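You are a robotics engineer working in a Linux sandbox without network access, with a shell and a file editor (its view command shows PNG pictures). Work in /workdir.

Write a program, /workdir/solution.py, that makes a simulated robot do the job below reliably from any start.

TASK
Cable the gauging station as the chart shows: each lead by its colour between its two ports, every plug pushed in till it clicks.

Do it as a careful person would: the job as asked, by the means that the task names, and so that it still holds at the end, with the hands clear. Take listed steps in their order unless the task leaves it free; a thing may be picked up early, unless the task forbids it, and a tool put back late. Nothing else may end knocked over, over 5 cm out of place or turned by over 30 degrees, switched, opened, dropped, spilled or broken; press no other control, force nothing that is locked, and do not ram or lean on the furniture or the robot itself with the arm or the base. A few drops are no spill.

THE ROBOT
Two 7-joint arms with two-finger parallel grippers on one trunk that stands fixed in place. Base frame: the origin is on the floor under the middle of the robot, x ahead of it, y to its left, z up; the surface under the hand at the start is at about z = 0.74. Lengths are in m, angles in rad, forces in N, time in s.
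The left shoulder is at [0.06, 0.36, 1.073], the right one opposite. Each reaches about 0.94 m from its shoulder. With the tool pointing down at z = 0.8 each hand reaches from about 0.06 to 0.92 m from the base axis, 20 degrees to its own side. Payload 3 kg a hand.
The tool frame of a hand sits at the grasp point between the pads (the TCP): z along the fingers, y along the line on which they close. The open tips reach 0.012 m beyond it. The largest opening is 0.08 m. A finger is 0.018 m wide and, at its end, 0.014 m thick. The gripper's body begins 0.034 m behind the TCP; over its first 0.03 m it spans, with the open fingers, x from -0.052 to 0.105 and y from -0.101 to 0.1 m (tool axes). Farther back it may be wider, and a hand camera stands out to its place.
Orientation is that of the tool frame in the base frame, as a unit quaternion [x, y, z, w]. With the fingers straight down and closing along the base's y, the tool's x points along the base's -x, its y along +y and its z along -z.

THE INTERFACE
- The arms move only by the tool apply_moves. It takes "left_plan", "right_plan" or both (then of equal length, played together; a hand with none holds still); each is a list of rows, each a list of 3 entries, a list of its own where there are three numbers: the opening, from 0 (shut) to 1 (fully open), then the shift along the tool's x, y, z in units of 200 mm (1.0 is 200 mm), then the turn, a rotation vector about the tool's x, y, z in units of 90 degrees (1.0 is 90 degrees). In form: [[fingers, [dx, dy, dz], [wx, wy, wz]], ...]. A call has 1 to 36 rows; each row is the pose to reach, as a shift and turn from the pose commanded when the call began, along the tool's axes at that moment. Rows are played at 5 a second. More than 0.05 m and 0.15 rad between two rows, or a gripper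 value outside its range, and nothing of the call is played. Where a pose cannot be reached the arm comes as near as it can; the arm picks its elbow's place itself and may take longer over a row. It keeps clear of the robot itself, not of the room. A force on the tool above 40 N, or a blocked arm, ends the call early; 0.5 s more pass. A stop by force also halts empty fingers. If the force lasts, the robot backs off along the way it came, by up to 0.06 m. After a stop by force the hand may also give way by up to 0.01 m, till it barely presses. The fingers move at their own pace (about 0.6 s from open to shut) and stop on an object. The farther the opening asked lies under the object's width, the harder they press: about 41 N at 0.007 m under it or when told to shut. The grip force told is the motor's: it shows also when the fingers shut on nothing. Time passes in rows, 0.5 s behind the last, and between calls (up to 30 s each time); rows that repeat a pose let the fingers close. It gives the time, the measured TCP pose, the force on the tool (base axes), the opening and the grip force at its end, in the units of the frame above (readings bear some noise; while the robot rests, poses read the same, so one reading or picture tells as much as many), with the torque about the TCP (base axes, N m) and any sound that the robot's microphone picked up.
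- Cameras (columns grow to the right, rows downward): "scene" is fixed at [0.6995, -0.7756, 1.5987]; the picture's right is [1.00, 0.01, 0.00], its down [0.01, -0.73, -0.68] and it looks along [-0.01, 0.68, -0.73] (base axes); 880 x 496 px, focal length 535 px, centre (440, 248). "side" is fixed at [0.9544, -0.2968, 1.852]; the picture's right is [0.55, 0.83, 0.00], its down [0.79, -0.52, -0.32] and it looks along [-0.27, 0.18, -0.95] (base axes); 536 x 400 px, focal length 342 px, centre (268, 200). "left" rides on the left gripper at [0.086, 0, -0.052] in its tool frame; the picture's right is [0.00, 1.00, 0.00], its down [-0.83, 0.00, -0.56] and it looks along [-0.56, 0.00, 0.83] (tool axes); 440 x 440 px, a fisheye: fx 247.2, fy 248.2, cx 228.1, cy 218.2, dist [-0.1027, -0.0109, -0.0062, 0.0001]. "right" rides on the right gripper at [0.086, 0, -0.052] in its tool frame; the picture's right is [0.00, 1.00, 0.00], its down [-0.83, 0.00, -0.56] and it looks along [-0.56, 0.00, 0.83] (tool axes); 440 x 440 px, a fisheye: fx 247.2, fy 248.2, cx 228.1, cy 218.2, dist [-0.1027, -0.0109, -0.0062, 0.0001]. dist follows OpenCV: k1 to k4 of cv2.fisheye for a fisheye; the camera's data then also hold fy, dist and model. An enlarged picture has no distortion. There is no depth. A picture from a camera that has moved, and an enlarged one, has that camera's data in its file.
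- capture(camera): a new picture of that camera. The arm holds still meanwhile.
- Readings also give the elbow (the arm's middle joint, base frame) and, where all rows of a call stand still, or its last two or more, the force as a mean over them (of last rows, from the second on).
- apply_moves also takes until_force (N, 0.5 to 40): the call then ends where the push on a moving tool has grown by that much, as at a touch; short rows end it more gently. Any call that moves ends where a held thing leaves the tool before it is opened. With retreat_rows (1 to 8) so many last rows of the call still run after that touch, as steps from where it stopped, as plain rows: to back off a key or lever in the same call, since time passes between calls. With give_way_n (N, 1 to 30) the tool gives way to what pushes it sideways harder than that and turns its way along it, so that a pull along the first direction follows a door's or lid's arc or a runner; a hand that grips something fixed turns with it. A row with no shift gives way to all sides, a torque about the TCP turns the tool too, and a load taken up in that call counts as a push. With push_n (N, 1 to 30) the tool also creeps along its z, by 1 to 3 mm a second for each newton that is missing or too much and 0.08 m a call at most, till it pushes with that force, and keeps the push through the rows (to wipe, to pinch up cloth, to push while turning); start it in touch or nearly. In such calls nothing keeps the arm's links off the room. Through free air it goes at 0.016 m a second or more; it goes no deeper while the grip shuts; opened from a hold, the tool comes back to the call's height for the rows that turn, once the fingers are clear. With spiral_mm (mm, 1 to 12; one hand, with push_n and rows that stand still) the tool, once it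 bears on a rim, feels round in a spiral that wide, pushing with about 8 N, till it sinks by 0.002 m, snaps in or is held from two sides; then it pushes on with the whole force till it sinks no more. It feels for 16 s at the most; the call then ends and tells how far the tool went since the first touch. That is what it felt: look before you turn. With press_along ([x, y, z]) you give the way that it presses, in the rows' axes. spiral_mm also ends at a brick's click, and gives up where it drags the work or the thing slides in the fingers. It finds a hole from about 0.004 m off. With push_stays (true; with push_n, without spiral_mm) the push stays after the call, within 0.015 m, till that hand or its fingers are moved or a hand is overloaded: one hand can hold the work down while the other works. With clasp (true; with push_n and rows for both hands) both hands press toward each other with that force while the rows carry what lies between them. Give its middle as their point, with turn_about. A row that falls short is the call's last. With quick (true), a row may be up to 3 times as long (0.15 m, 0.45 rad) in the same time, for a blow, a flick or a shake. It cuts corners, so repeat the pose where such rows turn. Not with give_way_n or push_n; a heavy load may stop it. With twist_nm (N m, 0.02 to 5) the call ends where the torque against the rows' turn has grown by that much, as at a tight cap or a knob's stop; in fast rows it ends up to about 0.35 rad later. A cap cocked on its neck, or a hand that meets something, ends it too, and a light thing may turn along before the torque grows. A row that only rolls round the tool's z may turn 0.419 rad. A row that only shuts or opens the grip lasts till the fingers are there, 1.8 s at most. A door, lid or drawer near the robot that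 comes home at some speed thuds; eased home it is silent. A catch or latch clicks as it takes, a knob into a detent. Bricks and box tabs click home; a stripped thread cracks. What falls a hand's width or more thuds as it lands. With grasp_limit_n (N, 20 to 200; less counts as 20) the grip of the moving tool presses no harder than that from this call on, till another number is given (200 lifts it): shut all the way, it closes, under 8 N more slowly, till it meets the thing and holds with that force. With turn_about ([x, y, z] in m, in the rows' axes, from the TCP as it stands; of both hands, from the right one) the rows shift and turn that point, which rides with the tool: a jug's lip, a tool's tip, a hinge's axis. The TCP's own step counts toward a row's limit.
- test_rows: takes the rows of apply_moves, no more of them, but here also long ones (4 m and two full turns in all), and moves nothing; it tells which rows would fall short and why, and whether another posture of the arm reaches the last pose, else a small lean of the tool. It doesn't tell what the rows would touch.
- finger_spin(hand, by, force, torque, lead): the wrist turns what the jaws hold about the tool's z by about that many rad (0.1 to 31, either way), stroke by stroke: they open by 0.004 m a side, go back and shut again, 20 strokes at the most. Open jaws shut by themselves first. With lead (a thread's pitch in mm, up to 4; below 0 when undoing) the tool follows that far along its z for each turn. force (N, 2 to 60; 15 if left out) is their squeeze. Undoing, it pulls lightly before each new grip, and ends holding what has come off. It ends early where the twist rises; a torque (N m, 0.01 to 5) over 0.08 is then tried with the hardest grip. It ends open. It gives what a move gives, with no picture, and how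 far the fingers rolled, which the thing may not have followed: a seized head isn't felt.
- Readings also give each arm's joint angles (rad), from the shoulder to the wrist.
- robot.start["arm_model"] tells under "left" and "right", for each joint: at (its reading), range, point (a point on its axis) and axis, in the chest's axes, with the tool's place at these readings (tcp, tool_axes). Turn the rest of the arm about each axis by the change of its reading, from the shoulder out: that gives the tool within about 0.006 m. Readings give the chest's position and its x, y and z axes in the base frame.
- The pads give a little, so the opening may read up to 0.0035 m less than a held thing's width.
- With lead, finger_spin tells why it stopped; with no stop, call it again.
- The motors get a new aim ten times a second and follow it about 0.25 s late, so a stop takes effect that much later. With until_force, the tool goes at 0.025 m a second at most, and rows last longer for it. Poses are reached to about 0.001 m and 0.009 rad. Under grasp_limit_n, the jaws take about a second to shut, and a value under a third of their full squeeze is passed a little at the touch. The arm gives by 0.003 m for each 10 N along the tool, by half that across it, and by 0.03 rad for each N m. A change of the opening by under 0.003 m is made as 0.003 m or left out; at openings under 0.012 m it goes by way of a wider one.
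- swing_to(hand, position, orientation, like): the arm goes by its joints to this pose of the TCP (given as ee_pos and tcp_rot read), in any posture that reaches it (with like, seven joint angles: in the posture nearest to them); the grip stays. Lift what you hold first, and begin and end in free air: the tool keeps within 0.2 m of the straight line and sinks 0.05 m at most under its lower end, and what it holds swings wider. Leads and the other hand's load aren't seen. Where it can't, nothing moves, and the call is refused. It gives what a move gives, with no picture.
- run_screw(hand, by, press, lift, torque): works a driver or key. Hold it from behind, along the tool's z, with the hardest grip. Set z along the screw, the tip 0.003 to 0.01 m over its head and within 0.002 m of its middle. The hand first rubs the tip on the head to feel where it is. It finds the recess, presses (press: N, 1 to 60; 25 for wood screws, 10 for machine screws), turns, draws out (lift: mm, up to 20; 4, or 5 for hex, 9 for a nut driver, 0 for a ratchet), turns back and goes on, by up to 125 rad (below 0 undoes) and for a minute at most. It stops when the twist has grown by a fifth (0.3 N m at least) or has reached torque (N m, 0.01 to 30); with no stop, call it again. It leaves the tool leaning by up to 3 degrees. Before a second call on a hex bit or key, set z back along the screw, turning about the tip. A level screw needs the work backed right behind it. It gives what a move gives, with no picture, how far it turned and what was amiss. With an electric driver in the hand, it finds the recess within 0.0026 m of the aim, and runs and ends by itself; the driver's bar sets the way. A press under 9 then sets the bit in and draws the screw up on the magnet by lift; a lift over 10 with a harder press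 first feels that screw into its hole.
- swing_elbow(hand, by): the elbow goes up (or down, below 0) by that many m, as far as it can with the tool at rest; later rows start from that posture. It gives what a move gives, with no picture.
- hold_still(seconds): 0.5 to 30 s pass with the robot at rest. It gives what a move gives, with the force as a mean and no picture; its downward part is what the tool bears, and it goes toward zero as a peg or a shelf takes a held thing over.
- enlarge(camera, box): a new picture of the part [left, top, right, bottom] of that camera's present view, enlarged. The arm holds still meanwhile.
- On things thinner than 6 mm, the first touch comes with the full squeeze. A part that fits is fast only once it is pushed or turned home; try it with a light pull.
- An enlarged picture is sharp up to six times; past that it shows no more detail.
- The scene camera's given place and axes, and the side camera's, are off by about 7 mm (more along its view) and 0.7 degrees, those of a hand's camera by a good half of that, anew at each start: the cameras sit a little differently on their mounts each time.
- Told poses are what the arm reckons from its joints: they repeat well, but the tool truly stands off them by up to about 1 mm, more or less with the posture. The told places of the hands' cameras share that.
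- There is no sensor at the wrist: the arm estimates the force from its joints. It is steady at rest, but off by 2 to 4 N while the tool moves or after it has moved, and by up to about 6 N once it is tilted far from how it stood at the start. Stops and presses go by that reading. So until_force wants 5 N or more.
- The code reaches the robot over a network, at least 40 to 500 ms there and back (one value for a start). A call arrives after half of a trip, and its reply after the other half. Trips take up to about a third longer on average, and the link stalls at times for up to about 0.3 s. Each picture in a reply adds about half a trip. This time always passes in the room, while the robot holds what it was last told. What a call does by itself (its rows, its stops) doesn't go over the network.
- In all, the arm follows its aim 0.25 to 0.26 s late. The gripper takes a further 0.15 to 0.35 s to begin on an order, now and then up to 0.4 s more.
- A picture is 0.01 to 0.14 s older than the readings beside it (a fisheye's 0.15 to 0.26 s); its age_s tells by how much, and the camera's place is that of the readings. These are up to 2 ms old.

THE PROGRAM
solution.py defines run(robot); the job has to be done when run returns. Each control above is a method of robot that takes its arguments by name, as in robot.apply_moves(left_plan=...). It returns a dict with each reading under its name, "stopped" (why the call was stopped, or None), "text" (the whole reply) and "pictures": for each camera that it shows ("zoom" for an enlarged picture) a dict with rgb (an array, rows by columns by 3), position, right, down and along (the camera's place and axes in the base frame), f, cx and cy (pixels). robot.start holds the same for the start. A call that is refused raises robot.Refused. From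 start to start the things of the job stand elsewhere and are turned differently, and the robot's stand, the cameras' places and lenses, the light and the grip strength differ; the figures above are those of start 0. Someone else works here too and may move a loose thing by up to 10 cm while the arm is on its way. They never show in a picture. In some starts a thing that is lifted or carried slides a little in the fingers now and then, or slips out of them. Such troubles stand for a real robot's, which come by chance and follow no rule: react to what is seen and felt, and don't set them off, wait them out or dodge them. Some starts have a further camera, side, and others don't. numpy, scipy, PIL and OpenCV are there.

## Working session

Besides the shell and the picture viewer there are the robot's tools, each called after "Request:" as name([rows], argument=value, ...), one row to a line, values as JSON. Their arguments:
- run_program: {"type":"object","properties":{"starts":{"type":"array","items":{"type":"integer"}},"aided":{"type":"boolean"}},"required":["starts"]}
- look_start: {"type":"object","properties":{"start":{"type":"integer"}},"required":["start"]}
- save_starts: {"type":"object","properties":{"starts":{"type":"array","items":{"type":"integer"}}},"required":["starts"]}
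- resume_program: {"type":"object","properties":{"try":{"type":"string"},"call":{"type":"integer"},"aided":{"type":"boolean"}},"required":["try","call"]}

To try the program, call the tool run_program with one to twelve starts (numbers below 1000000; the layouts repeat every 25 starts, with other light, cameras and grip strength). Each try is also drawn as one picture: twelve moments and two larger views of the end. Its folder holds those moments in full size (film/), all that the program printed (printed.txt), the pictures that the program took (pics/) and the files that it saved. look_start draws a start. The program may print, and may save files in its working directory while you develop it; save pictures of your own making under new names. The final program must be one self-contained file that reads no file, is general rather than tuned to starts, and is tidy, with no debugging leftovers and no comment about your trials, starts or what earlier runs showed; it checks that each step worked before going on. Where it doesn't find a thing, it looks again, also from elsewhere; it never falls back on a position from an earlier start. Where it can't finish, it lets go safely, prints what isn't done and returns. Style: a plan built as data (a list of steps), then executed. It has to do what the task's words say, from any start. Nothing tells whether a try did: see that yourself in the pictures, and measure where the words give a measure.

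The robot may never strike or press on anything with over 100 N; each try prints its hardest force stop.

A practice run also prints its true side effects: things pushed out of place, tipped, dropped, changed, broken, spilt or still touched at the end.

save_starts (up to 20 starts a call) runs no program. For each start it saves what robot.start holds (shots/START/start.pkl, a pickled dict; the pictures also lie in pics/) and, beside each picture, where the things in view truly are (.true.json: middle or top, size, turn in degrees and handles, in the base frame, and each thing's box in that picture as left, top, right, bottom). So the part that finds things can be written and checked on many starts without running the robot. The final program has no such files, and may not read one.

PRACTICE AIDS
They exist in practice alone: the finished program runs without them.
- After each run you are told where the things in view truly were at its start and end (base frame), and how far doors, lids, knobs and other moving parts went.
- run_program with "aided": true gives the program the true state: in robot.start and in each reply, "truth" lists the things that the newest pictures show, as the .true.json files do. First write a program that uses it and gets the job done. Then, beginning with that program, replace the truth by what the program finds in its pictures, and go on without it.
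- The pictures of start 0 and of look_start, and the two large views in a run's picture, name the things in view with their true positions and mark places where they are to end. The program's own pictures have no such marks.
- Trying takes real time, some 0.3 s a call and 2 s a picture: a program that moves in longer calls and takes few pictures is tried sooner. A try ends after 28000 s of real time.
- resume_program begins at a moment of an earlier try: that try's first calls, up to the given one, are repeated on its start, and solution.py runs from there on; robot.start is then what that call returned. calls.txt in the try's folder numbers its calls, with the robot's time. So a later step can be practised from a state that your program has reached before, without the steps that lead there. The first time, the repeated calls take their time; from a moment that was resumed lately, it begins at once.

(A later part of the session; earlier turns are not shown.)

```bash
cd /workdir && cat src/10_base.py src/15_shapes.py src/20_arm.py src/50_grips.py
```

```text
"""Cable the gauging station as its chart shows.

Lengths are in metres and angles in radians. Most of the work is done in the station frame: its origin lies
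on the bench under port CH 3, x points into the boxes, y to the left along their fronts and z up.
"""
from collections import namedtuple
from itertools import product

import cv2
import numpy as np
from scipy import ndimage
from scipy.optimize import least_squares, linear_sum_assignment, minimize
from scipy.spatial.transform import Rotation

# ------------------------------------------------------------------------------------------- the hardware

BENCH_HEIGHT, BENCH_EDGE = 0.74, -0.26
PORT_HEIGHT = 0.0341
PORTS = {"DIAM": 0.305, "LENGTH": 0.255, "RUN-OUT": 0.205, "CH 1": 0.096, "CH 2": 0.048, "CH 3": 0.0,
         "CH 4": -0.048, "PRINT": -0.096, "BORE": -0.205, "DATA": -0.325}
READOUT_PORTS = ("CH 1", "CH 2", "CH 3", "CH 4", "PRINT")
RING_RADII = (0.0047, 0.0100)

FULL_OPENING = 0.08
SIDES = {"left": 1.0, "right": -1.0}
X, Y, Z = np.eye(3)


class Failed(Exception):
    """A step did not work out."""


def port_point(name):
    return np.array([0.0, PORTS[name], PORT_HEIGHT])


def heading(yaw, tilt=0.0):
    return np.array([np.cos(yaw) * np.cos(tilt), np.sin(yaw) * np.cos(tilt), np.sin(tilt)])


CIRCLE = np.array([heading(angle) for angle in np.arange(24) * np.pi / 12])


def wrap(angle):
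    return (angle + np.pi) % (2 * np.pi) - np.pi


def attitude(yaw=0.0, pitch=0.0, lean=0.0):
    """Fingers down and the camera behind them, pitched forward, leant about the heading, turned to it."""
    return Rotation.from_euler("ZXY", [yaw, lean, np.pi - pitch])


class Pose(namedtuple("Pose", "p r")):
    def __matmul__(self, other):
        return Pose(self.apply(other.p), self.r * other.r)

    def apply(self, points):
        return self.p + self.r.apply(points)

    def inverse(self):
        return Pose(-self.r.inv().apply(self.p), self.r.inv())

    def shifted(self, by):
        return Pose(self.p + by, self.r)


def level_pose(x, y, z, yaw):
    return Pose(np.array([x, y, z]), Rotation.from_rotvec(yaw * Z))


def camera_pose(picture):
    axes = np.column_stack([picture["right"], picture["down"], picture["along"]])
    return Pose(np.array(picture["position"], float), Rotation.from_matrix(axes))


class View(namedtuple("View", "rgb pose focal centre scale")):
    """A picture without distortion, the pose of its camera, and its pixels per metre where it is aimed."""

    def project(self, points):
        local = (np.asarray(points) - self.pose.p) @ self.pose.r.as_matrix()
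        return self.centre + self.focal * local[..., :2] / np.maximum(local[..., 2:], 1e-3)

    def on_level(self, pixels, height):
        rays = self.pose.r.apply(np.insert((pixels - self.centre) / self.focal, 2, 1.0, axis=-1))
        return self.pose.p + rays * (height - self.pose.p[2]) / rays[..., 2:]

    def sample(self, image, points, outside=0.0):
        pixels = self.project(points).astype(np.float32)
        return cv2.remap(image, pixels[..., 0], pixels[..., 1], cv2.INTER_LINEAR, borderValue=(outside,) * 4)


def lattice(origin, rows, columns):
    """The points origin + row + column, for two lists of vectors."""
    return origin + rows[:, None, :] + columns[None, :, :]


# ---------------------------------------------------------------------------------------------- the shapes

def block(xs, ys, zs):
    return np.array([[x, y, z] for x in xs for y in ys for z in zs])


BOXES = [block((0.0, 0.05), (0.176, 0.334), (0.0, 0.065)),
         block((0.0, 0.09), (-0.125, 0.125), (0.0, 0.065)),
         block((0.0, 0.08), (-0.245, -0.165), (0.0, 0.065)),
         block((0.0, 0.10), (-0.373, -0.277), (0.0, 0.065))]
FITTINGS = [block((0.066, 0.10), (-0.108, 0.108), (0.0, 0.16)),
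            block((0.041, 0.07), (-0.22, -0.19), (0.0, 0.12)),
            block((0.040, 0.10), (-0.365, -0.285), (0.0, 0.088)),
            block((0.050, 0.09), (0.15, 0.36), (0.0, 0.068)),
            block((0.090, 0.22), (0.15, 0.36), (0.0, 0.17))]

# A plug from its cord to its pin: where each section starts and ends along the axis, with the radii there.
LEAD, COLLAR, PIN = 1, 2, 3
SECTIONS = [(LEAD, (-0.032, 0.0031), (-0.023, 0.0046)),
            (LEAD, (-0.023, 0.0046), (-0.018, 0.0070)),
            (LEAD, (-0.018, 0.0070), (0.008, 0.0070)),
            (COLLAR, (0.008, 0.0075), (0.019, 0.0075)),
            (PIN, (0.019, 0.0040), (0.0305, 0.0040))]
TAIL, COLLAR_END, TIP = -0.032, 0.019, 0.0305
AXIS_HEIGHT, CORD_RADIUS = 0.0072, 0.0022

FINGER_END, FINGER_THICKNESS, FINGER_HALF_WIDTH = 0.012, 0.014, 0.009


class Plug(namedtuple("Plug", "colour centre yaw tilt")):
    @property
    def axis(self):
        return heading(self.yaw, self.tilt)

    def at(self, along, across=0.0):
        return self.centre + np.multiply.outer(along, self.axis) + np.multiply.outer(across, heading(self.yaw + np.pi / 2))

    def moved(self, motion):
        axis = motion.r.apply(self.axis)
        return Plug(self.colour, motion.apply(self.centre), np.arctan2(axis[1], axis[0]), np.arcsin(axis[2]))


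def seated_plug(colour, port):
    return Plug(colour, port_point(port) - (COLLAR_END + 0.0005) * X, 0.0, 0.0)


def finger_blocks(opening):
    """The convex parts of both fingers, in the tool frame."""
    parts = []
    for side in (-1.0, 1.0):
        def slab(inner, outer, z):
            return block((-FINGER_HALF_WIDTH, FINGER_HALF_WIDTH), side * (opening / 2 + np.array([inner, outer])), [z])

        parts += [np.vstack([slab(0.0, FINGER_THICKNESS, FINGER_END), slab(0.0, FINGER_THICKNESS, -0.006)]),
                  np.vstack([slab(0.008, FINGER_THICKNESS, -0.006), slab(0.018, 0.026, -0.024)]),
                  np.vstack([slab(0.012, 0.026, -0.024), slab(0.012, 0.026, -0.037)])]
    return parts


def fill_hull(image, pixels, value):
    hull = cv2.convexHull(np.round(np.clip(pixels, -1e5, 1e5) * 16).astype(np.int32))
    cv2.fillConvexPoly(image, hull, value, shift=4)


def draw_plug(image, view, plug, swell=0.0):
    """Paints each part of the plug with its number, as the view would show it."""
    across = heading(plug.yaw + np.pi / 2)
    circle = CIRCLE @ [across, np.cross(plug.axis, across), plug.axis]
    ends = np.array([section[1:] for section in SECTIONS])
    rims = view.project(plug.at(ends[..., 0])[:, :, None] + (ends[..., 1, None, None] + swell) * circle)
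    nearest = (view.pose.p - plug.centre) @ plug.axis
    for index in np.argsort(-np.maximum(ends[:, 0, 0] - nearest, nearest - ends[:, 1, 0])):
        fill_hull(image, rims[index].reshape(-1, 2), SECTIONS[index][0])
    return image


# ------------------------------------------------------------------------------------------------ the arms

class Arm:
    """One arm with its hand camera. It keeps its own measure of where the station stands."""

    ROWS = 36

    def __init__(self, robot, hand, on_sound):
        self.robot, self.hand, self.side, self.on_sound = robot, hand, SIDES[hand], on_sound
        self.reading = robot.start
        self.lens = robot.start["pictures"][hand]
        self.station = level_pose(0.0, 0.0, BENCH_HEIGHT, 0.0)
        self.told_mount = self.base_pose.inverse() @ camera_pose(self.lens)
        self.mount_error = level_pose(0.0, 0.0, 0.0, 0.0)
        self.opening = FULL_OPENING
        self.parked = False

    @property
    def base_pose(self):
        return Pose(np.array(self.read("ee_pos")), Rotation.from_quat(self.read("tcp_rot")))

    @property
    def pose(self):
        return self.station.inverse() @ self.base_pose

    @property
    def mount(self):
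        return self.told_mount @ self.mount_error

    @property
    def shoulder(self):
        return self.station.inverse().apply(self.robot.start["chest position"] + np.array([0.06, self.side * 0.36, 0.0]))

    def read(self, name):
        return self.reading[f"{self.hand}_{name}"]

    def reaches(self, pose):
        """Whether the arm is long enough for this pose and its wrist can turn to it."""
        down, back = pose.r.apply(Z), (self.station.r * pose.r).apply(X)
        wrist = pose.p - 0.207 * down - self.shoulder
        span = np.hypot(wrist @ down, np.linalg.norm(np.cross(wrist, down)) - 0.088)
        return span < 0.70 and -3.0 < self.side * np.arctan2(-back[1], -back[0]) < 1.4

    def call(self, control, **arguments):
        try:
            reply = control(**arguments)
        except self.robot.Refused as refusal:
            raise Failed(f"a call was refused: {refusal}") from refusal
        self.on_sound(" ".join(line for line in reply["text"].splitlines() if line.startswith("heard")))
        return reply

    def play(self, rows, **options):
        """Plays one call. True if nothing stopped it."""
        self.parked = False
        self.reading = self.call(self.robot.apply_moves, **{f"{self.hand}_plan": rows}, **options)
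        return not self.reading["stopped"]

    def swing(self, pose):
        """Goes to the pose by the joints, in a posture like the first one."""
        goal = self.station @ pose
        self.reading = self.call(self.robot.swing_to, hand=self.hand, position=goal.p.tolist(),
                                 orientation=goal.r.as_quat().tolist(), like=list(self.robot.start[f"{self.hand}_joint angles"]))

    def row(self, offset):
        turn = offset.r.as_rotvec() / (np.pi / 2)
        return [self.opening / FULL_OPENING, (offset.p / 0.2).tolist(), turn.tolist()]

    def move(self, *goals, step=0.035, opening=None, rest=0, **options):
        """Goes through the poses in straight lines. True if nothing stopped the hand."""
        if opening is not None:
            self.opening = opening
        path, last = [], self.pose
        for goal in goals:
            turn = (last.r.inv() * goal.r).as_rotvec()
            count = int(np.ceil(max(np.linalg.norm(goal.p - last.p) / step, np.linalg.norm(turn) / 0.12, 1)))
            path += [Pose(last.p + (goal.p - last.p) * share, last.r * Rotation.from_rotvec(turn * share))
                     for share in np.arange(1, count + 1) / count]
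            last = goal
        path += [last] * rest
        for first in range(0, len(path), self.ROWS):
            part, back = path[first:first + self.ROWS], self.pose.inverse()
            if not (self.play([self.row(back @ pose) for pose in part], **options) and self.is_at(part[-1])):
                return False
        return True

    def is_at(self, pose):
        miss = self.pose.inverse() @ pose
        return np.linalg.norm(miss.p) < 0.007 and miss.r.magnitude() < 0.05

    def go(self, *goals, **options):
        if not self.move(*goals, **options):
            raise Failed(f"the {self.hand} hand was held up")

    def stay(self, opening, rows=3, **options):
        self.opening = opening
        return self.play([self.row(level_pose(0.0, 0.0, 0.0, 0.0))] * rows, **options)

    def pose_for_camera(self, position, rotation):
        return Pose(position - rotation.apply(self.mount.p), rotation)

    def pose_looking_at(self, target, distance, rotation):
        return self.pose_for_camera(target - distance * (rotation * self.mount.r).apply(Z), rotation)

    def pose_over(self, target, height):
        """A pose within reach from which the camera looks down on the target, as steeply as it can."""
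        home = (self.shoulder - target) * [1, 1, 0]
        for back in np.arange(0.01, 0.3, 0.015):
            camera = target + back * home / np.linalg.norm(home) + height * Z
            pose = self.pose_for_camera(camera, attitude(pitch=1.5 * back - 0.3))
            if self.reaches(pose.shifted(0.015 * X)):
                break
        return pose

    def enlarge(self, centre, half):
        """The picture of a square about the camera's axis, given in tangents of the angles of view."""
        corners = np.array(centre) + half * np.array([[-1, -1], [1, -1], [-1, 1], [1, 1]])
        lens = self.lens
        matrix = np.array([[lens["f"], 0, lens["cx"]], [0, lens["fy"], lens["cy"]], [0, 0, 1]])
        pixels = cv2.fisheye.distortPoints(corners[None], matrix, np.array(lens["dist"]))[0]
        limits = np.tile(lens["rgb"].shape[1::-1], 2)
        box = [pixels[[0, 2], 0].max(), pixels[[0, 1], 1].max(), pixels[[1, 3], 0].min(), pixels[[2, 3], 1].min()]
        box = np.clip(np.round(box), 0, limits).astype(int).tolist()
        return self.call(self.robot.enlarge, camera=self.hand, box=box)["pictures"]["zoom"]

    def view_of(self, picture, distance=0.3):
        pose = self.station.inverse() @ camera_pose(picture) @ self.mount_error
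        return View(picture["rgb"], pose, picture["f"], np.array([picture["cx"], picture["cy"]]), picture["f"] / distance)

    def look(self, target, radius):
        """An enlarged view of what lies within the radius of the target."""
        local = (self.pose @ self.mount).inverse().apply(target)
        return self.view_of(self.enlarge(local[:2] / local[2], radius / local[2]), local[2])


# ---------------------------------------------------------------------------------------- choosing a grip

# Points on the gripper's body, its camera and the wrist, in the tool frame.
HAND = np.vstack([block((-x, 0.0, x), np.linspace(-0.1, 0.1, 41), [z])
                  for x, z in [(0.018, -0.0375), (0.022, -0.05), (0.026, -0.064), (0.031, -0.1)]]
                 + [block((-0.052, -0.041, -0.031), (-0.018, 0.0, 0.018), (-0.085, -0.048)),
                    block((0.079, 0.098, 0.117), (-0.013, 0.0, 0.013), (-0.081, -0.043)),
                    lattice(0.0, np.outer((-0.11, -0.15, -0.19), Z), 0.05 * CIRCLE).reshape(-1, 3)])


def finger_points(opening):
    """Points on the ends and along the edges of both fingers, in the tool frame."""
    across = opening / 2 + np.linspace(0.0, FINGER_THICKNESS, 4)
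    ends = block(np.linspace(-FINGER_HALF_WIDTH, FINGER_HALF_WIDTH, 5), np.r_[across, -across], [FINGER_END])
    return np.vstack([ends] + [part[:4] + share * (part[4:] - part[:4])
                               for part in finger_blocks(opening) for share in (0.33, 0.67, 1.0)])


def gap_to_blocks(points, blocks):
    blocks = np.array(blocks)
    beyond = np.maximum(blocks.min(axis=1) - points[:, None], points[:, None] - blocks.max(axis=1))
    return (np.linalg.norm(np.maximum(beyond, 0.0), axis=2) + np.minimum(beyond.max(axis=2), 0.0)).min()


def gap_to_plug(points, plug):
    """The least distance from the points to the plug's surface."""
    ends = np.array([end for section in SECTIONS for end in section[1:]])
    spine = np.arange(TAIL, TIP, 0.002)
    radii = np.interp(spine, *ends.T)
    return (np.linalg.norm(points[:, None] - plug.at(spine), axis=2) - radii).min()


def hand_fits(pose, opening, ports):
    """Whether the hand keeps clear of the station, of the plugs in these ports and, but for its fingers, of the bench."""
    body, fingers = pose.apply(HAND), pose.apply(finger_points(opening))
    plugs = [block((-0.058, 0.0), PORTS[port] + np.array([-0.009, 0.009]), (0.0, 0.043)) for port in ports]
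    return body[:, 2].min() > 0.018 and gap_to_blocks(np.vstack([body, fingers]), BOXES + FITTINGS + plugs) > 0.002


class Grip(namedtuple("Grip", "along lean pitch opening gap")):
    """Where the fingers take a plug, how the hand is tilted, how far it opens and how high its tips stay."""

    def pose(self, plug):
        turn = attitude(plug.yaw, self.pitch + plug.tilt, self.lean)
        up = attitude(plug.yaw, plug.tilt, self.lean).apply(-Z)
        point = plug.at(self.along)
        tips = block((-FINGER_HALF_WIDTH, FINGER_HALF_WIDTH), np.array([-1, 1]) * (self.opening / 2 + FINGER_THICKNESS),
                     [FINGER_END])
        lowest = point[2] + turn.apply(tips)[:, 2].min()
        return Pose(point + max((self.gap - lowest) / up[2], 0.005) * up, turn)

    def depth(self, plug):
        """How far the fingers' ends reach past the plug's axis."""
        return FINGER_END / np.cos(self.pitch) - np.linalg.norm(self.pose(plug).p - plug.at(self.along))


def pose_at_port(pose, plug, port, lean=0.0):
    """The hand's pose that seats the plug, which it holds as it does at the given pose."""
    def frame(plug, lean):
        return Pose(plug.centre, Rotation.from_euler("ZYX", [plug.yaw, -plug.tilt, lean]))

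    down = frame(plug, 0.0).r.inv().apply(pose.r.apply(Z))
    return frame(seated_plug(plug.colour, port), lean) @ frame(plug, np.arctan2(down[1], -down[2])).inverse() @ pose


def port_lean(arm, pose, plug, port, taken):
    """The least lean of the hand with which this arm can seat the plug, or None."""
    for lean in np.radians([0, 5, 10, 14]) * -arm.side:
        goal = pose_at_port(pose, plug, port, lean)
        if arm.reaches(goal.shifted(0.005 * X)) and hand_fits(goal, 0.026, taken):
            return lean
    return None


class Clutter:
    """What a sight from above shows on and beside a plug, and where the fingers have been held up before."""

    def __init__(self, sight, plug, misses):
        own = draw_plug(sight.blank(), sight.view, plug, swell=0.0015) > 0
        body = draw_plug(sight.blank(), sight.view, plug, swell=-0.0015) == LEAD
        shares = dict(sight.shares, black=cv2.morphologyEx(sight.shares["black"], cv2.MORPH_OPEN, sight.disc(0.0015)))
        foreign = sum(share for colour, share in shares.items() if colour != plug.colour)
        self.view, self.misses = sight.view, misses
        self.beside = np.minimum(sum(shares.values()), 1.0) * ~own
        self.upon = np.minimum(foreign, 1.0) * body
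        self.raised = np.zeros_like(self.beside)
        for seated in sight.seated:
            near = sight.blank()
            fill_hull(near, sight.view.project(seated.at(TAIL) + 0.09 * CIRCLE), 1)
            self.raised += shares[seated.colour] * near * (~own | (seated.colour != plug.colour))

    def at(self, place, along, opening):
        """For fingers that open so far there: how many cords lie in their way, how many of these hang in the air
        from a seated plug, and how surely one crosses the place."""
        across = np.arange(-30, 31) / 1000.0
        points = place.at(*np.meshgrid(along + np.arange(-10, 11) / 1000.0, across, indexing="ij"))
        beside, raised, upon = (self.view.sample(layer, points).sum(axis=0) for layer in (self.beside, self.raised, self.upon))
        covered = np.abs(across) <= opening / 2 + FINGER_THICKNESS
        flanks = [beside[np.abs(side * across - 0.011) < 0.0025].sum() / 22 for side in (-1, 1)]
        return (min(beside[covered & (np.abs(across) > 0.0045)].sum() / 90, 1.5), min(raised[covered].sum() / 90, 1.5),
                min(max(min(flanks), upon.sum() / 45), 1.0))


def count_near(point, points, reach=0.012):
    return sum(np.linalg.norm((other - point)[:2]) < reach for other in points)


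def rank_grips(place, clutter, alongs):
    """The ways to take hold at these places along a plug or cord, each with its cost, best first."""
    away = -1.0 if np.sin(place.yaw) > 0 else 1.0
    middle = np.median(alongs)
    own_costs = [30 * abs(along - middle) + 1.2 * count_near(place.at(along), clutter.misses) for along in alongs]
    ranked = []
    for opening in (0.026, 0.020):
        crowding = [clutter.at(place, along, opening) for along in alongs]
        for lean, pitch, gap in product(np.radians([0, 5, 8, 10, 12, 14]), np.radians([0, 8, 15]), (0.0, 0.0015, 0.0048)):
            grip = Grip(middle, away * lean, pitch, opening, gap)
            depth = grip.depth(place)
            cost = 2.0 * ramp(depth, 0.005, 0.0) ** 2 + lean + 2 * pitch + 0.2 * (opening < 0.026) + 0.2 * (gap == 0.0)
            weights = (0.3 if gap > 0.004 else 1.5, 1.0, 2.5)
            ranked += [(cost + own_cost + np.dot(weights, cords), place, grip._replace(along=along))
                       for along, own_cost, cords in zip(alongs, own_costs, crowding) if depth > 0.0005]
    return sorted(ranked, key=lambda item: item[0])


def firm_grips(plug, clutter):
    """The ranked grips by which a plug can be pushed into a port."""
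    return rank_grips(plug, clutter, np.arange(-14, 5, 3) / 1000.0)


def loose_grips(sight, plug, clutter):
    """The ranked grips by which a plug can be pulled aside: anywhere from its pin to its cord, either way round."""
    places = [Plug(plug.colour, plug.at(along), plug.yaw, 0.0) for along in (0.033, 0.029, 0.013, 0.005, -0.004, -0.013, -0.022)]
    ranked = [(cost + 8 * np.linalg.norm(place.centre - plug.centre), turned, grip)
              for place in places + trace_cord(sight, plug)[3::2]
              for turned in (place, place._replace(yaw=wrap(place.yaw + np.pi)))
              for cost, _, grip in rank_grips(turned, clutter, [0.0])]
    return sorted(ranked, key=lambda item: item[0])


def edge_grips(sight, end, misses):
    """The ranked grips on a cord near where it runs over the bench's edge, with the hand facing the boxes."""
    clutter = Clutter(sight, end, misses)
    ranked = [(cost + 0.1 * index, turned, grip) for index, place in enumerate(trace_cord(sight, end)[2:8])
              for cost, turned, grip in rank_grips(place._replace(yaw=wrap(place.yaw + np.pi)), clutter, [0.0])]
    return sorted(ranked, key=lambda item: item[0])


def choose_grip(arm, ranked, others, taken, port=None):
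    """The first of the ranked grips that this arm can make, and seat the plug with if a port is named; else None."""
    leans = {}
    for cost, place, grip in ranked:
        pose = grip.pose(place)
        if not arm.reaches(pose):
            continue
        if port:
            if grip.pitch not in leans:
                leans[grip.pitch] = port_lean(arm, pose, place, port, taken)
            if leans[grip.pitch] is None:
                continue
        fingers = pose.apply(finger_points(grip.opening))
        near = [other for other in others if np.linalg.norm(other.centre - pose.p) < 0.08]
        if all(gap_to_plug(fingers, other) > 0.0008 for other in near) and hand_fits(pose, grip.opening, taken):
            return cost, place, grip
    return None


def sweep_pose(arm, plug, taken, misses):
    """Where the shut fingers fit between the boxes and the plug or its cord, to draw it away from them; else None."""
    options = []
    for x, along in product(np.arange(-0.014, plug.centre[0] + 0.008, -0.003),
                            (-0.003, -0.015, 0.01, -0.025, 0.022, 0.033, -0.04, -0.055, -0.07)):
        pose = Pose(np.array([x, plug.at(along)[1], 0.0155]), attitude(pitch=0.26))
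        if arm.reaches(pose) and hand_fits(pose, 0.0, taken):
            gap = gap_to_plug(pose.apply(finger_points(0.0)), plug)
            options.append((0.2 * abs(along + 0.003) - min(gap, 0.003) + 0.005 * count_near(pose.p, misses), pose))
    return min(options, key=lambda option: option[0])[1] if options else None
```

```bash
cd /workdir && cat src/30_station.py src/40_plugs.py src/45_chart.py
```

```text
# --------------------------------------------------------------------------------------- finding the ports

def ring_match(view, centre, half_width, half_height, pitch):
    """How much each point of an upright patch looks like the middle of a port's ring."""
    def span(half):
        return np.arange(-round(half / pitch), round(half / pitch) + 1) * pitch

    margin = RING_RADII[1] + 0.0025
    points = lattice(centre, np.outer(span(half_height + margin), Z), np.outer(span(half_width + margin), Y))
    patch = view.sample(view.rgb.min(axis=2).astype(np.float32), points)
    radius = np.hypot(*np.meshgrid(span(margin), span(margin)))
    ring = ((radius > RING_RADII[0]) & (radius < RING_RADII[1])).astype(np.float32)
    score = cv2.matchTemplate(patch, cv2.GaussianBlur(ring, (0, 0), 0.0006 / pitch), cv2.TM_CCOEFF_NORMED)
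    cut = len(ring) // 2
    return score, points[cut:-cut, cut:-cut]


def spot_rings(view):
    """Places of ring-like marks at the ports' height, with the boxes' fronts taken to face the robot."""
    ahead = view.on_level(np.array(view.rgb.shape[1::-1]) / 2, PORT_HEIGHT)
    rings = []
    for depth in np.arange(-0.15, 0.151, 0.03):
        score, points = ring_match(view, ahead + depth * X, 0.26, 0.03, 0.001)
        peaks = (score > 0.68) & (score == ndimage.maximum_filter(score, 15))
        rings += zip(score[peaks], view.on_level(view.project(points[peaks]), PORT_HEIGHT))
    kept = []
    for _, point in sorted(rings, key=lambda ring: -ring[0]):
        if all(np.linalg.norm(point - other) > 0.015 for other in kept):
            kept.append(point)
    return np.array(kept).reshape(-1, 3)


def match_port_row(rings):
    """The station's pose that puts most ports on the rings, or None if no pose stands out."""
    ports = np.array([port_point(name) for name in PORTS])
    fits = []
    for first in rings:
        for second in rings:
            along = second - first
            if along[1] < 0.08 or abs(along[0]) > 0.6 * along[1]:
                continue
            turn = Rotation.from_rotvec(np.arctan2(-along[0], along[1]) * Z)
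            for port in ports:
                pose = Pose(first - turn.apply(port), turn)
                gaps = np.linalg.norm(pose.apply(ports)[:, None] - rings, axis=2).min(axis=0)
                fits.append((np.maximum(0.0, 1.0 - (gaps / 0.018) ** 2).sum(), pose))
    if not fits:
        return None
    score, best = max(fits, key=lambda fit: fit[0])
    rival = max([other for other, pose in fits if np.linalg.norm(pose.p - best.p) > 0.03], default=0.0)
    return best if score > 4.0 and score > rival + 0.7 else None


def ring_pixel(view, name, reach):
    """Where the view shows the middle of this port's ring, or None."""
    pitch = 0.0004
    score, points = ring_match(view, port_point(name), reach, reach, pitch)
    row, column = np.unravel_index(score.argmax(), score.shape)
    if score.max() < 0.78 or min(row, column) == 0 or max(row, column) == len(score) - 1:
        return None

    def vertex(before, at, after):
        return pitch * (after - before) / (2 * (2 * at - before - after))

    return view.project(points[row, column] + vertex(*score[row - 1:row + 2, column]) * Z
                        + vertex(*score[row, column - 1:column + 2]) * Y)


def calibrate(arm, pictures, reach):
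    """Fits the station's pose and the camera's seat on the hand to the rings in the pictures."""
    sightings = [(picture, port_point(name), pixel) for picture in pictures for name in PORTS
                 for pixel in [ring_pixel(arm.view_of(picture), name, reach)] if pixel is not None]
    if len(sightings) < 2 * len(pictures):
        return False
    spread = np.array([0.005, 0.005, 0.007, 0.007, 0.007, 0.007])

    def misses(values):
        arm.station = level_pose(*values[:4])
        arm.mount_error = Pose(values[4:7], Rotation.from_rotvec(values[7:]))
        errors = [arm.view_of(picture).project(point) - pixel for picture, point, pixel in sightings]
        return np.r_[np.ravel(errors) / 0.5, values[4:] / spread, (values[2] - BENCH_HEIGHT) / 0.002]

    start = np.r_[arm.station.p, arm.station.r.as_rotvec()[2], arm.mount_error.p, arm.mount_error.r.as_rotvec()]
    fit = least_squares(misses, start, loss="soft_l1", x_scale=0.001, diff_step=None)
    return np.median(np.abs(misses(fit.x))) < 2.0


def find_station(arm):
    """Finds the row of ports from above, then measures it closely from several sides."""
    for forward, sideways in [(0.42, 0.16), (0.42, 0.03), (0.42, 0.3), (0.32, 0.1), (0.52, 0.1), (0.4, -0.1)]:
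        arm.station = level_pose(0.0, 0.0, BENCH_HEIGHT, 0.0)
        arm.mount_error = level_pose(0.0, 0.0, 0.0, 0.0)
        camera = np.array([forward, arm.side * sideways, 0.32])
        arm.move(arm.pose_for_camera(camera, attitude(pitch=0.33)), opening=FULL_OPENING, rest=2)
        pictures = [arm.enlarge((0.0, 0.0), 0.55)]
        found = match_port_row(spot_rings(arm.view_of(pictures[0])))
        if found is None:
            continue
        arm.station = arm.station @ found
        if not calibrate(arm, pictures, 0.016):
            continue
        for sideways, distance, yaw, pitch in [(0.15, 0.28, 0.0, -0.1), (0.1, 0.24, -0.6, 0.1), (0.2, 0.24, 0.6, 0.1),
                                               (0.25, 0.19, 0.0, 0.45), (0.05, 0.19, 0.0, 0.1)]:
            target = np.array([0.0, arm.side * sideways, PORT_HEIGHT])
            arm.move(arm.pose_looking_at(target, distance, attitude(yaw, pitch)), rest=2)
            pictures.append(arm.enlarge((0.0, 0.0), 0.5))
        if calibrate(arm, pictures, 0.012) and calibrate(arm, pictures, 0.003):
            return
    raise Failed("the station's ports were not found")


# --------------------------------------------------------------------------------------- finding the plugs

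# Hues in the plane of log(red / green) and log(blue / green). The plugs' pins count as yellow.
HUES = {"red": 0.0, "yellow": -1.35, "green": -2.6, "blue": 2.2}
COLOURS = (*HUES, "black")


def ramp(values, low, high):
    return np.clip((values - low) / (high - low), 0.0, 1.0)


def disc(radius):
    return cv2.getStructuringElement(cv2.MORPH_ELLIPSE, (2 * max(round(radius), 1) + 1,) * 2)


def colour_shares(rgb, hidden, scale, vividness):
    """For each lead's colour, how surely each pixel has it. Colour and brightness are judged against the bench."""
    image = cv2.GaussianBlur(rgb.astype(np.float32), (0, 0), 0.6)
    logs = np.log(image + 6.0)
    chroma = (logs[..., 0] - logs[..., 1]) + 1j * (logs[..., 2] - logs[..., 1])
    light = image.mean(axis=2)
    pale = (np.abs(chroma) < 0.5) & ~hidden
    level = np.percentile(light[pale], 80) if pale.any() else 255.0
    bench = pale & (light > 0.42 * level)
    if bench.any():
        chroma = chroma - np.median(chroma.real[bench]) - 1j * np.median(chroma.imag[bench])
    weight, window = bench.astype(np.float32), (int(0.05 * scale),) * 2
    local = (cv2.blur(light * weight, window) + 0.01 * level) / (cv2.blur(weight, window) + 0.02)
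    nearest = np.argmin([np.abs(wrap(np.angle(chroma) - hue)) for hue in HUES.values()], axis=0)
    vivid = ramp(np.abs(chroma) / vividness, 0.65, 1.35)
    shares = {colour: vivid * (nearest == index) for index, colour in enumerate(HUES)}
    dull = ramp(np.abs(chroma) / vividness, 1.25, 0.85)
    dark = (ramp(light / local, 0.62, 0.38) * dull * ~hidden).astype(np.float32)
    glossy = np.minimum(cv2.morphologyEx(dark, cv2.MORPH_CLOSE, disc(0.003 * scale)), ramp(light / local, 0.9, 0.7) * dull)
    shares["black"] = np.maximum(dark, glossy)
    return {colour: (share * ~hidden).astype(np.float32) for colour, share in shares.items()}


class Sight:
    """A view sorted by colour, without what the boxes, the seated plugs and the arm's own fingers cover."""

    def __init__(self, view, arm, seated=(), boxes=BOXES + FITTINGS, vividness=0.48):
        self.view, self.seated = view, seated
        cover = self.blank()
        fingers = [arm.pose.apply(part) for part in finger_blocks(arm.read("opening"))]
        for part in boxes + fingers:
            if ((part - view.pose.p) @ view.pose.r.apply(Z)).min() > 0.01:
                fill_hull(cover, view.project(part), 1)
        for plug in seated:
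            draw_plug(cover, view, plug)
        self.hidden = cv2.dilate(cover, np.ones((3, 3), np.uint8), iterations=2) > 0
        self.shares = colour_shares(view.rgb, self.hidden, view.scale, vividness)
        self.anything = np.minimum(sum(self.shares.values()), 1.0)

    def blank(self):
        return np.zeros(self.view.rgb.shape[:2], np.uint8)

    def disc(self, radius):
        return disc(radius * self.view.scale)

    def shows(self, points):
        return self.view.sample((~self.hidden).astype(np.float32), points) > 0.5

    def evidence(self, colour):
        """Per pixel, how much it speaks for that colour: from -1 to 1, and little where other things may cover it."""
        share = self.shares[colour]
        return np.where(self.hidden, 0.0, 2 * share - 1 + 0.8 * (self.anything - share)).astype(np.float32)


def patch(along, across, weight):
    points = np.array([(a, side * c) for a in along for c in across for side in (-1, 1)]) / 1000.0
    return np.column_stack([points, np.full(len(points), weight / len(points))])


# Points about a lying plug, along and across it in mm, and how much the lead's colour or gold counts there.
LEAD_PATTERN = np.vstack([patch(range(-17, 8, 3), (1.5, 5.5), 0.36), patch(range(-38, -19, 3), (1.2,), 0.10),
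                          patch((10, 13, 16), (1.5, 5), -0.12), patch(range(-16, 8, 4), (9.5,), -0.10),
                          patch((-31, -28, -25), (6.5,), -0.06)])
PIN_PATTERN = np.vstack([patch((21, 23.5, 26, 28.5), (1, 2.8), 0.18), patch((22, 26, 30), (6.5,), -0.03),
                         patch((14, 17, 33), (1.5,), -0.05)])


def spot_plugs(sight, colour):
    """The plugs of that colour that lie on the bench in this sight, each with its score, best first."""
    view = sight.view
    layers = [(sight.evidence(colour), LEAD_PATTERN), (sight.evidence("yellow"), PIN_PATTERN)]

    def scores(centres, yaw):
        plug = Plug(colour, np.zeros(3), yaw, 0.0)
        return sum(view.sample(layer, lattice(0.0, centres, plug.at(*pattern[:, :2].T))) @ pattern[:, 2]
                   for layer, pattern in layers)

    kernel = sight.disc(0.006).astype(np.float32)
    thick = cv2.dilate(cv2.filter2D(sight.shares[colour], -1, kernel / kernel.sum()), sight.disc(0.006)) > 0.56
    stride = max(round(0.0018 * view.scale), 1)
    centres = view.on_level(np.argwhere(thick[::stride, ::stride])[:, ::-1] * stride, AXIS_HEIGHT)
    centres = centres[(centres[:, 0] > BENCH_EDGE) & (centres[:, 0] < -0.006)][:20000]
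    if not len(centres):
        return []
    yaws = np.linspace(-np.pi, np.pi, 60, endpoint=False)
    table = np.array([scores(centres, yaw) for yaw in yaws])
    best, found = table.max(axis=0), []
    while best.max() > 0.42 and len(found) < 6:
        index = best.argmax()

        def unpack(steps):
            return centres[index] + 0.001 * np.r_[steps[:2], 0.0], yaws[table[:, index].argmax()] + 0.04 * steps[2]

        fit = descend(lambda steps: -scores(unpack(steps)[0][None], unpack(steps)[1])[0], 3)
        plug = Plug(colour, *unpack(fit.x), 0.0)
        if plug.centre[0] > BENCH_EDGE - 0.004:
            found.append((-fit.fun, plug))
        offsets = centres - plug.at(-0.005)
        along = offsets @ plug.axis
        best[(np.abs(along) < 0.03) & (np.linalg.norm(offsets - np.outer(along, plug.axis), axis=1) < 0.009)] = 0.0
        best[index] = 0.0
    return sorted(found, key=lambda item: -item[0])


def descend(cost, count):
    simplex = np.vstack([np.zeros(count), np.eye(count)])
    return minimize(cost, simplex[0], method="Nelder-Mead",
                    options={"initial_simplex": simplex, "xatol": 0.05, "fatol": np.inf, "maxfev": 100 * count})


def plug_scorer(sight, colour):
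    """A function that tells how much of the sight a plug explains, in shares of a plug's area."""
    lead, pin = sight.evidence(colour), sight.evidence("yellow")
    thick = cv2.morphologyEx(((lead > 0) | sight.hidden).astype(np.uint8), cv2.MORPH_OPEN, sight.disc(0.0031))
    lead[(lead > 0) & (cv2.dilate(thick, sight.disc(0.001)) == 0)] = 0.0

    def score(plug):
        labels = draw_plug(sight.blank(), sight.view, plug)
        return sum(weight * cv2.mean(layer, mask)[0] * cv2.countNonZero(mask)
                   for weight, layer, mask in [(1.0, lead, cv2.compare(labels, LEAD, cv2.CMP_EQ)),
                                               (2.0, pin, cv2.compare(labels, PIN, cv2.CMP_EQ))])

    return score


def agreement(sight, plug):
    """The shares of the plug's body and of its pin that the sight shows in the right colours."""
    labels = draw_plug(sight.blank(), sight.view, plug) * ~sight.hidden
    return tuple(float(sight.shares[colour][labels == part].sum() / max((labels == part).sum(), 20))
                 for part, colour in [(LEAD, plug.colour), (PIN, "yellow")])


def fit_plug(sights, vary, starts, stiffness):
    """The plug vary(steps) that explains the sights best. The stiffness holds each step back."""
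    first = vary(np.zeros(len(stiffness)))
    scorers = [(plug_scorer(sight, first.colour), max(np.count_nonzero(draw_plug(sight.blank(), sight.view, first)), 1))
               for sight in sights]

    def cost(steps):
        plug = vary(steps)
        return stiffness @ steps ** 2 - sum(score(plug) / area for score, area in scorers)

    steps = min(np.array(starts, float), key=cost)
    for _ in range(2):
        steps = steps + descend(lambda more: cost(steps + more), len(steps)).x
    return vary(steps)


def fit_lying(sights, plug):
    """Fits a plug that lies on the bench; with several sights also how high and how tilted it lies."""
    def vary(steps):
        along, across, yaw, height, tilt = np.r_[steps, 0.0, 0.0][:5]
        return Plug(plug.colour, plug.at(0.001 * along, 0.001 * across) + 0.001 * height * Z,
                    plug.yaw + 0.03 * yaw, plug.tilt + 0.03 * tilt)

    stiffness = np.array([1e-4, 1e-4, 1e-4, 2e-3, 2e-3])[:3 if len(sights) == 1 else 5]
    return fit_plug(sights, vary, [0 * stiffness], stiffness)


def fit_held(sight, plug, pose):
    """Fits a plug that may have slid or turned between the fingers of a hand at this pose."""
    def vary(steps):
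        slide = Pose(0.001 * steps[:3] * [2.0, 0.5, 1.0], Rotation.from_rotvec([0.0, 0.03 * steps[3], 0.01 * steps[4]]))
        return plug.moved(pose @ slide @ pose.inverse())

    starts = list(product((-6, -3, 0, 3, 6), [0], (-3, 0, 3), range(-12, 13, 4), [0]))
    return fit_plug([sight], vary, starts, np.array([1.5e-3, 1e-3, 3e-4, 7e-4, 1e-3]))


def fit_seated(sight, plug):
    """Fits a plug that may stand out of its port."""
    def vary(steps):
        return plug._replace(centre=plug.centre + 0.001 * np.r_[np.clip(steps, (-14, -4), (8, 4)), 0.0])

    return fit_plug([sight], vary, [(out, 0) for out in range(-12, 1, 3)], np.array([1e-4, 2e-3]))


def edge_crossings(sight, colour):
    """Where cords of that colour run over the bench's edge, each as a plug that would carry on beyond it."""
    ys = np.arange(-0.45, 0.48, 0.001)
    points = lattice(CORD_RADIUS * Z, np.outer(BENCH_EDGE + np.array([0.003, 0.005]), X), np.outer(ys, Y))
    labels, count = ndimage.label(sight.view.sample(sight.shares[colour], points).min(axis=0) > 0.6)
    runs = [ys[labels == label] for label in range(1, count + 1)]
    return [Plug(colour, np.array([BENCH_EDGE + 0.004 + TAIL, run.mean(), CORD_RADIUS]), np.pi, 0.0)
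            for run in runs if 2 <= len(run) <= 14]


def trace_cord(sight, plug):
    """Places along the cord behind the plug, each with the heading that leads back to the plug."""
    point, yaw = plug.at(TAIL) * [1, 1, 0] + CORD_RADIUS * Z, plug.yaw
    turns, places, lost = np.linspace(-0.5, 0.5, 21), [], 0
    for _ in range(36):
        rays = np.array([-heading(yaw + turn) for turn in turns])
        ahead = point + rays[:, None] * np.arange(0.002, 0.013, 0.002)[:, None]
        seen = sight.view.sample(sight.shares[plug.colour], ahead).mean(axis=1)
        seen = ndimage.uniform_filter1d(seen, 5) - 0.2 * turns ** 2
        lost = lost + 1 if seen.max() < 0.5 else 0
        if lost > 4:
            break
        yaw = wrap(yaw + turns[seen.argmax()])
        point = point - 0.005 * heading(yaw)
        if not lost:
            places.append(Plug(plug.colour, point, yaw, 0.0))
    return places


# --------------------------------------------------------------------------------------- reading the chart

# Places on the chart are given as (across, row): across is 0 and 1 at the left and right ends of the bars.
CHART_COLUMNS = [((-0.95, -0.16), -0.1, [port for port in PORTS if port not in READOUT_PORTS]),
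                 ((1.16, 1.78), 0.0, READOUT_PORTS)]
CHART_DISTANCE = 0.45


def bar_ends(share, scale):
    """The middles of the thick ends of the chart's bar in that colour, or None. The picture is upside down."""
    count, labels, sizes, _ = cv2.connectedComponentsWithStats((share > 0.5).astype(np.uint8))
    for label in sorted(range(1, count), key=lambda label: -sizes[label, cv2.CC_STAT_AREA]):
        width = sizes[label, cv2.CC_STAT_WIDTH]
        if 0.11 < width / scale < 0.25:
            pixels = np.argwhere(labels == label)[:, ::-1]
            across = (pixels[:, 0].max() - pixels[:, 0]) / width
            left, middle, right = (pixels[np.abs(across - at) < 0.085] for at in (0.08, 0.5, 0.92))
            if min(len(left), len(right)) > 1.3 * len(middle):
                return [left.mean(axis=0), right.mean(axis=0)]
    return None


def find_chart(view):
    """The colours of the chart's rows, and a function that turns places on it into points in line with them."""
    shares = colour_shares(view.rgb, np.zeros(view.rgb.shape[:2], bool), view.scale, 0.48)
    bars = {colour: bar_ends(shares[colour], view.scale) for colour in HUES}
    if not all(bars.values()):
        raise Failed("the chart's bars were not found")
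    order = sorted(bars, key=lambda colour: -np.mean(bars[colour], axis=0)[1])
    for black_row in range(len(COLOURS)):
        colours = order[:black_row] + ["black"] + order[black_row:]
        places = np.array([[(0.0, colours.index(colour)), (1.0, colours.index(colour))] for colour in order])
        pixels = np.array([bars[colour] for colour in order])
        mapping = cv2.findHomography(places.reshape(-1, 2), pixels.reshape(-1, 2))[0]

        def points(places):
            tangents = (cv2.perspectiveTransform(places, mapping) - view.centre) / view.focal
            return view.pose.p + CHART_DISTANCE * np.insert(tangents, 2, 1.0, axis=-1) @ view.pose.r.as_matrix().T

        black = points(np.array([[(across, black_row) for across in (-0.03, 0.03, 0.97, 1.03)]], float))
        misfit = np.abs(cv2.perspectiveTransform(places, mapping) - pixels).max() / view.scale
        if misfit < 0.003 and view.sample(shares["black"], black).min() > 0.5:
            return colours, points
    raise Failed("the chart's rows were not found")


def word_shape(ink):
    """A line of capitals and its last letter, each at a standard size and with zero mean and unit length."""
    _, labels, sizes, _ = cv2.connectedComponentsWithStats(ink.astype(np.uint8))
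    left, top, _, height, _ = sizes.T
    letters = (top > 0) & (top + height < len(ink))
    if not letters.any():
        raise Failed("a word is missing on the chart")
    letters &= height > 0.7 * height[letters].max()
    parts = []
    for mask, size in [(letters[labels], (64, 16)), (labels == (left * letters).argmax(), (12, 16))]:
        x, y, width, height = cv2.boundingRect(mask.astype(np.uint8))
        part = cv2.resize(ink[y:y + height, x:x + width].astype(np.float32), size, interpolation=cv2.INTER_AREA)
        part = cv2.GaussianBlur(part, (0, 0), 1.0) - part.mean()
        parts.append(part.ravel() / max(np.linalg.norm(part), 1e-6))
    return parts


def likeness(shape, name):
    """How much a word's shape is like that name, from -1 to 1."""
    models = [word_shape(cv2.putText(np.zeros((120, 600), np.uint8), name, (20, 90), font, 2.5, 255, 7) > 127)
              for font in (cv2.FONT_HERSHEY_SIMPLEX, cv2.FONT_HERSHEY_COMPLEX)]
    word, last = np.max([[part @ other for part, other in zip(shape, model)] for model in models], axis=0)
    return (word + 2 * last) / 3


def read_column(view, points, span, offset, names):
    """For each row of a column of the chart, its likeness to each of the names."""
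    grey, table = view.rgb.mean(axis=2).astype(np.float32), []
    for row in range(len(COLOURS)):
        grid = np.meshgrid(np.arange(*span, 0.004), row + offset + np.arange(-0.45, 0.45, 0.015))
        strip = view.sample(grey, points(np.stack(grid, axis=-1)))
        paper = cv2.dilate(strip, np.ones((25, 25), np.uint8))
        shape = word_shape(strip < 0.68 * paper)
        table.append([likeness(shape, name) for name in names])
    return np.array(table)


def read_chart(arm):
    """The two ports of each lead, as the chart on its easel shows them."""
    for sideways, yaw in [(-0.3, -0.1), (-0.3, -0.35), (-0.22, -0.2), (-0.38, -0.25), (-0.15, 0.0), (-0.45, -0.3)]:
        target = np.array([0.24, sideways, 0.14])
        arm.move(arm.pose_looking_at(target, CHART_DISTANCE, attitude(yaw, 0.55)), opening=FULL_OPENING, rest=2)
        try:
            colours, points = find_chart(arm.look(target, 0.27))
            columns = []
            for span, offset, names in CHART_COLUMNS:
                view = arm.look(points(np.array([[(np.mean(span), 2.0)]]))[0, 0], 0.125)
                table = read_column(view, points, span, offset, names)
                rows, picks = linear_sum_assignment(table, maximize=True)
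                if table[rows, picks].min() < 0.45 or (table.argmax(axis=1) != picks).sum() > 1:
                    raise Failed("the chart's words are unclear")
                columns.append([names[pick] for pick in picks])
            return dict(zip(colours, zip(*columns)))
        except Failed as failure:
            print(f"Trying again: {failure}.")
    raise Failed("the chart could not be read")
```

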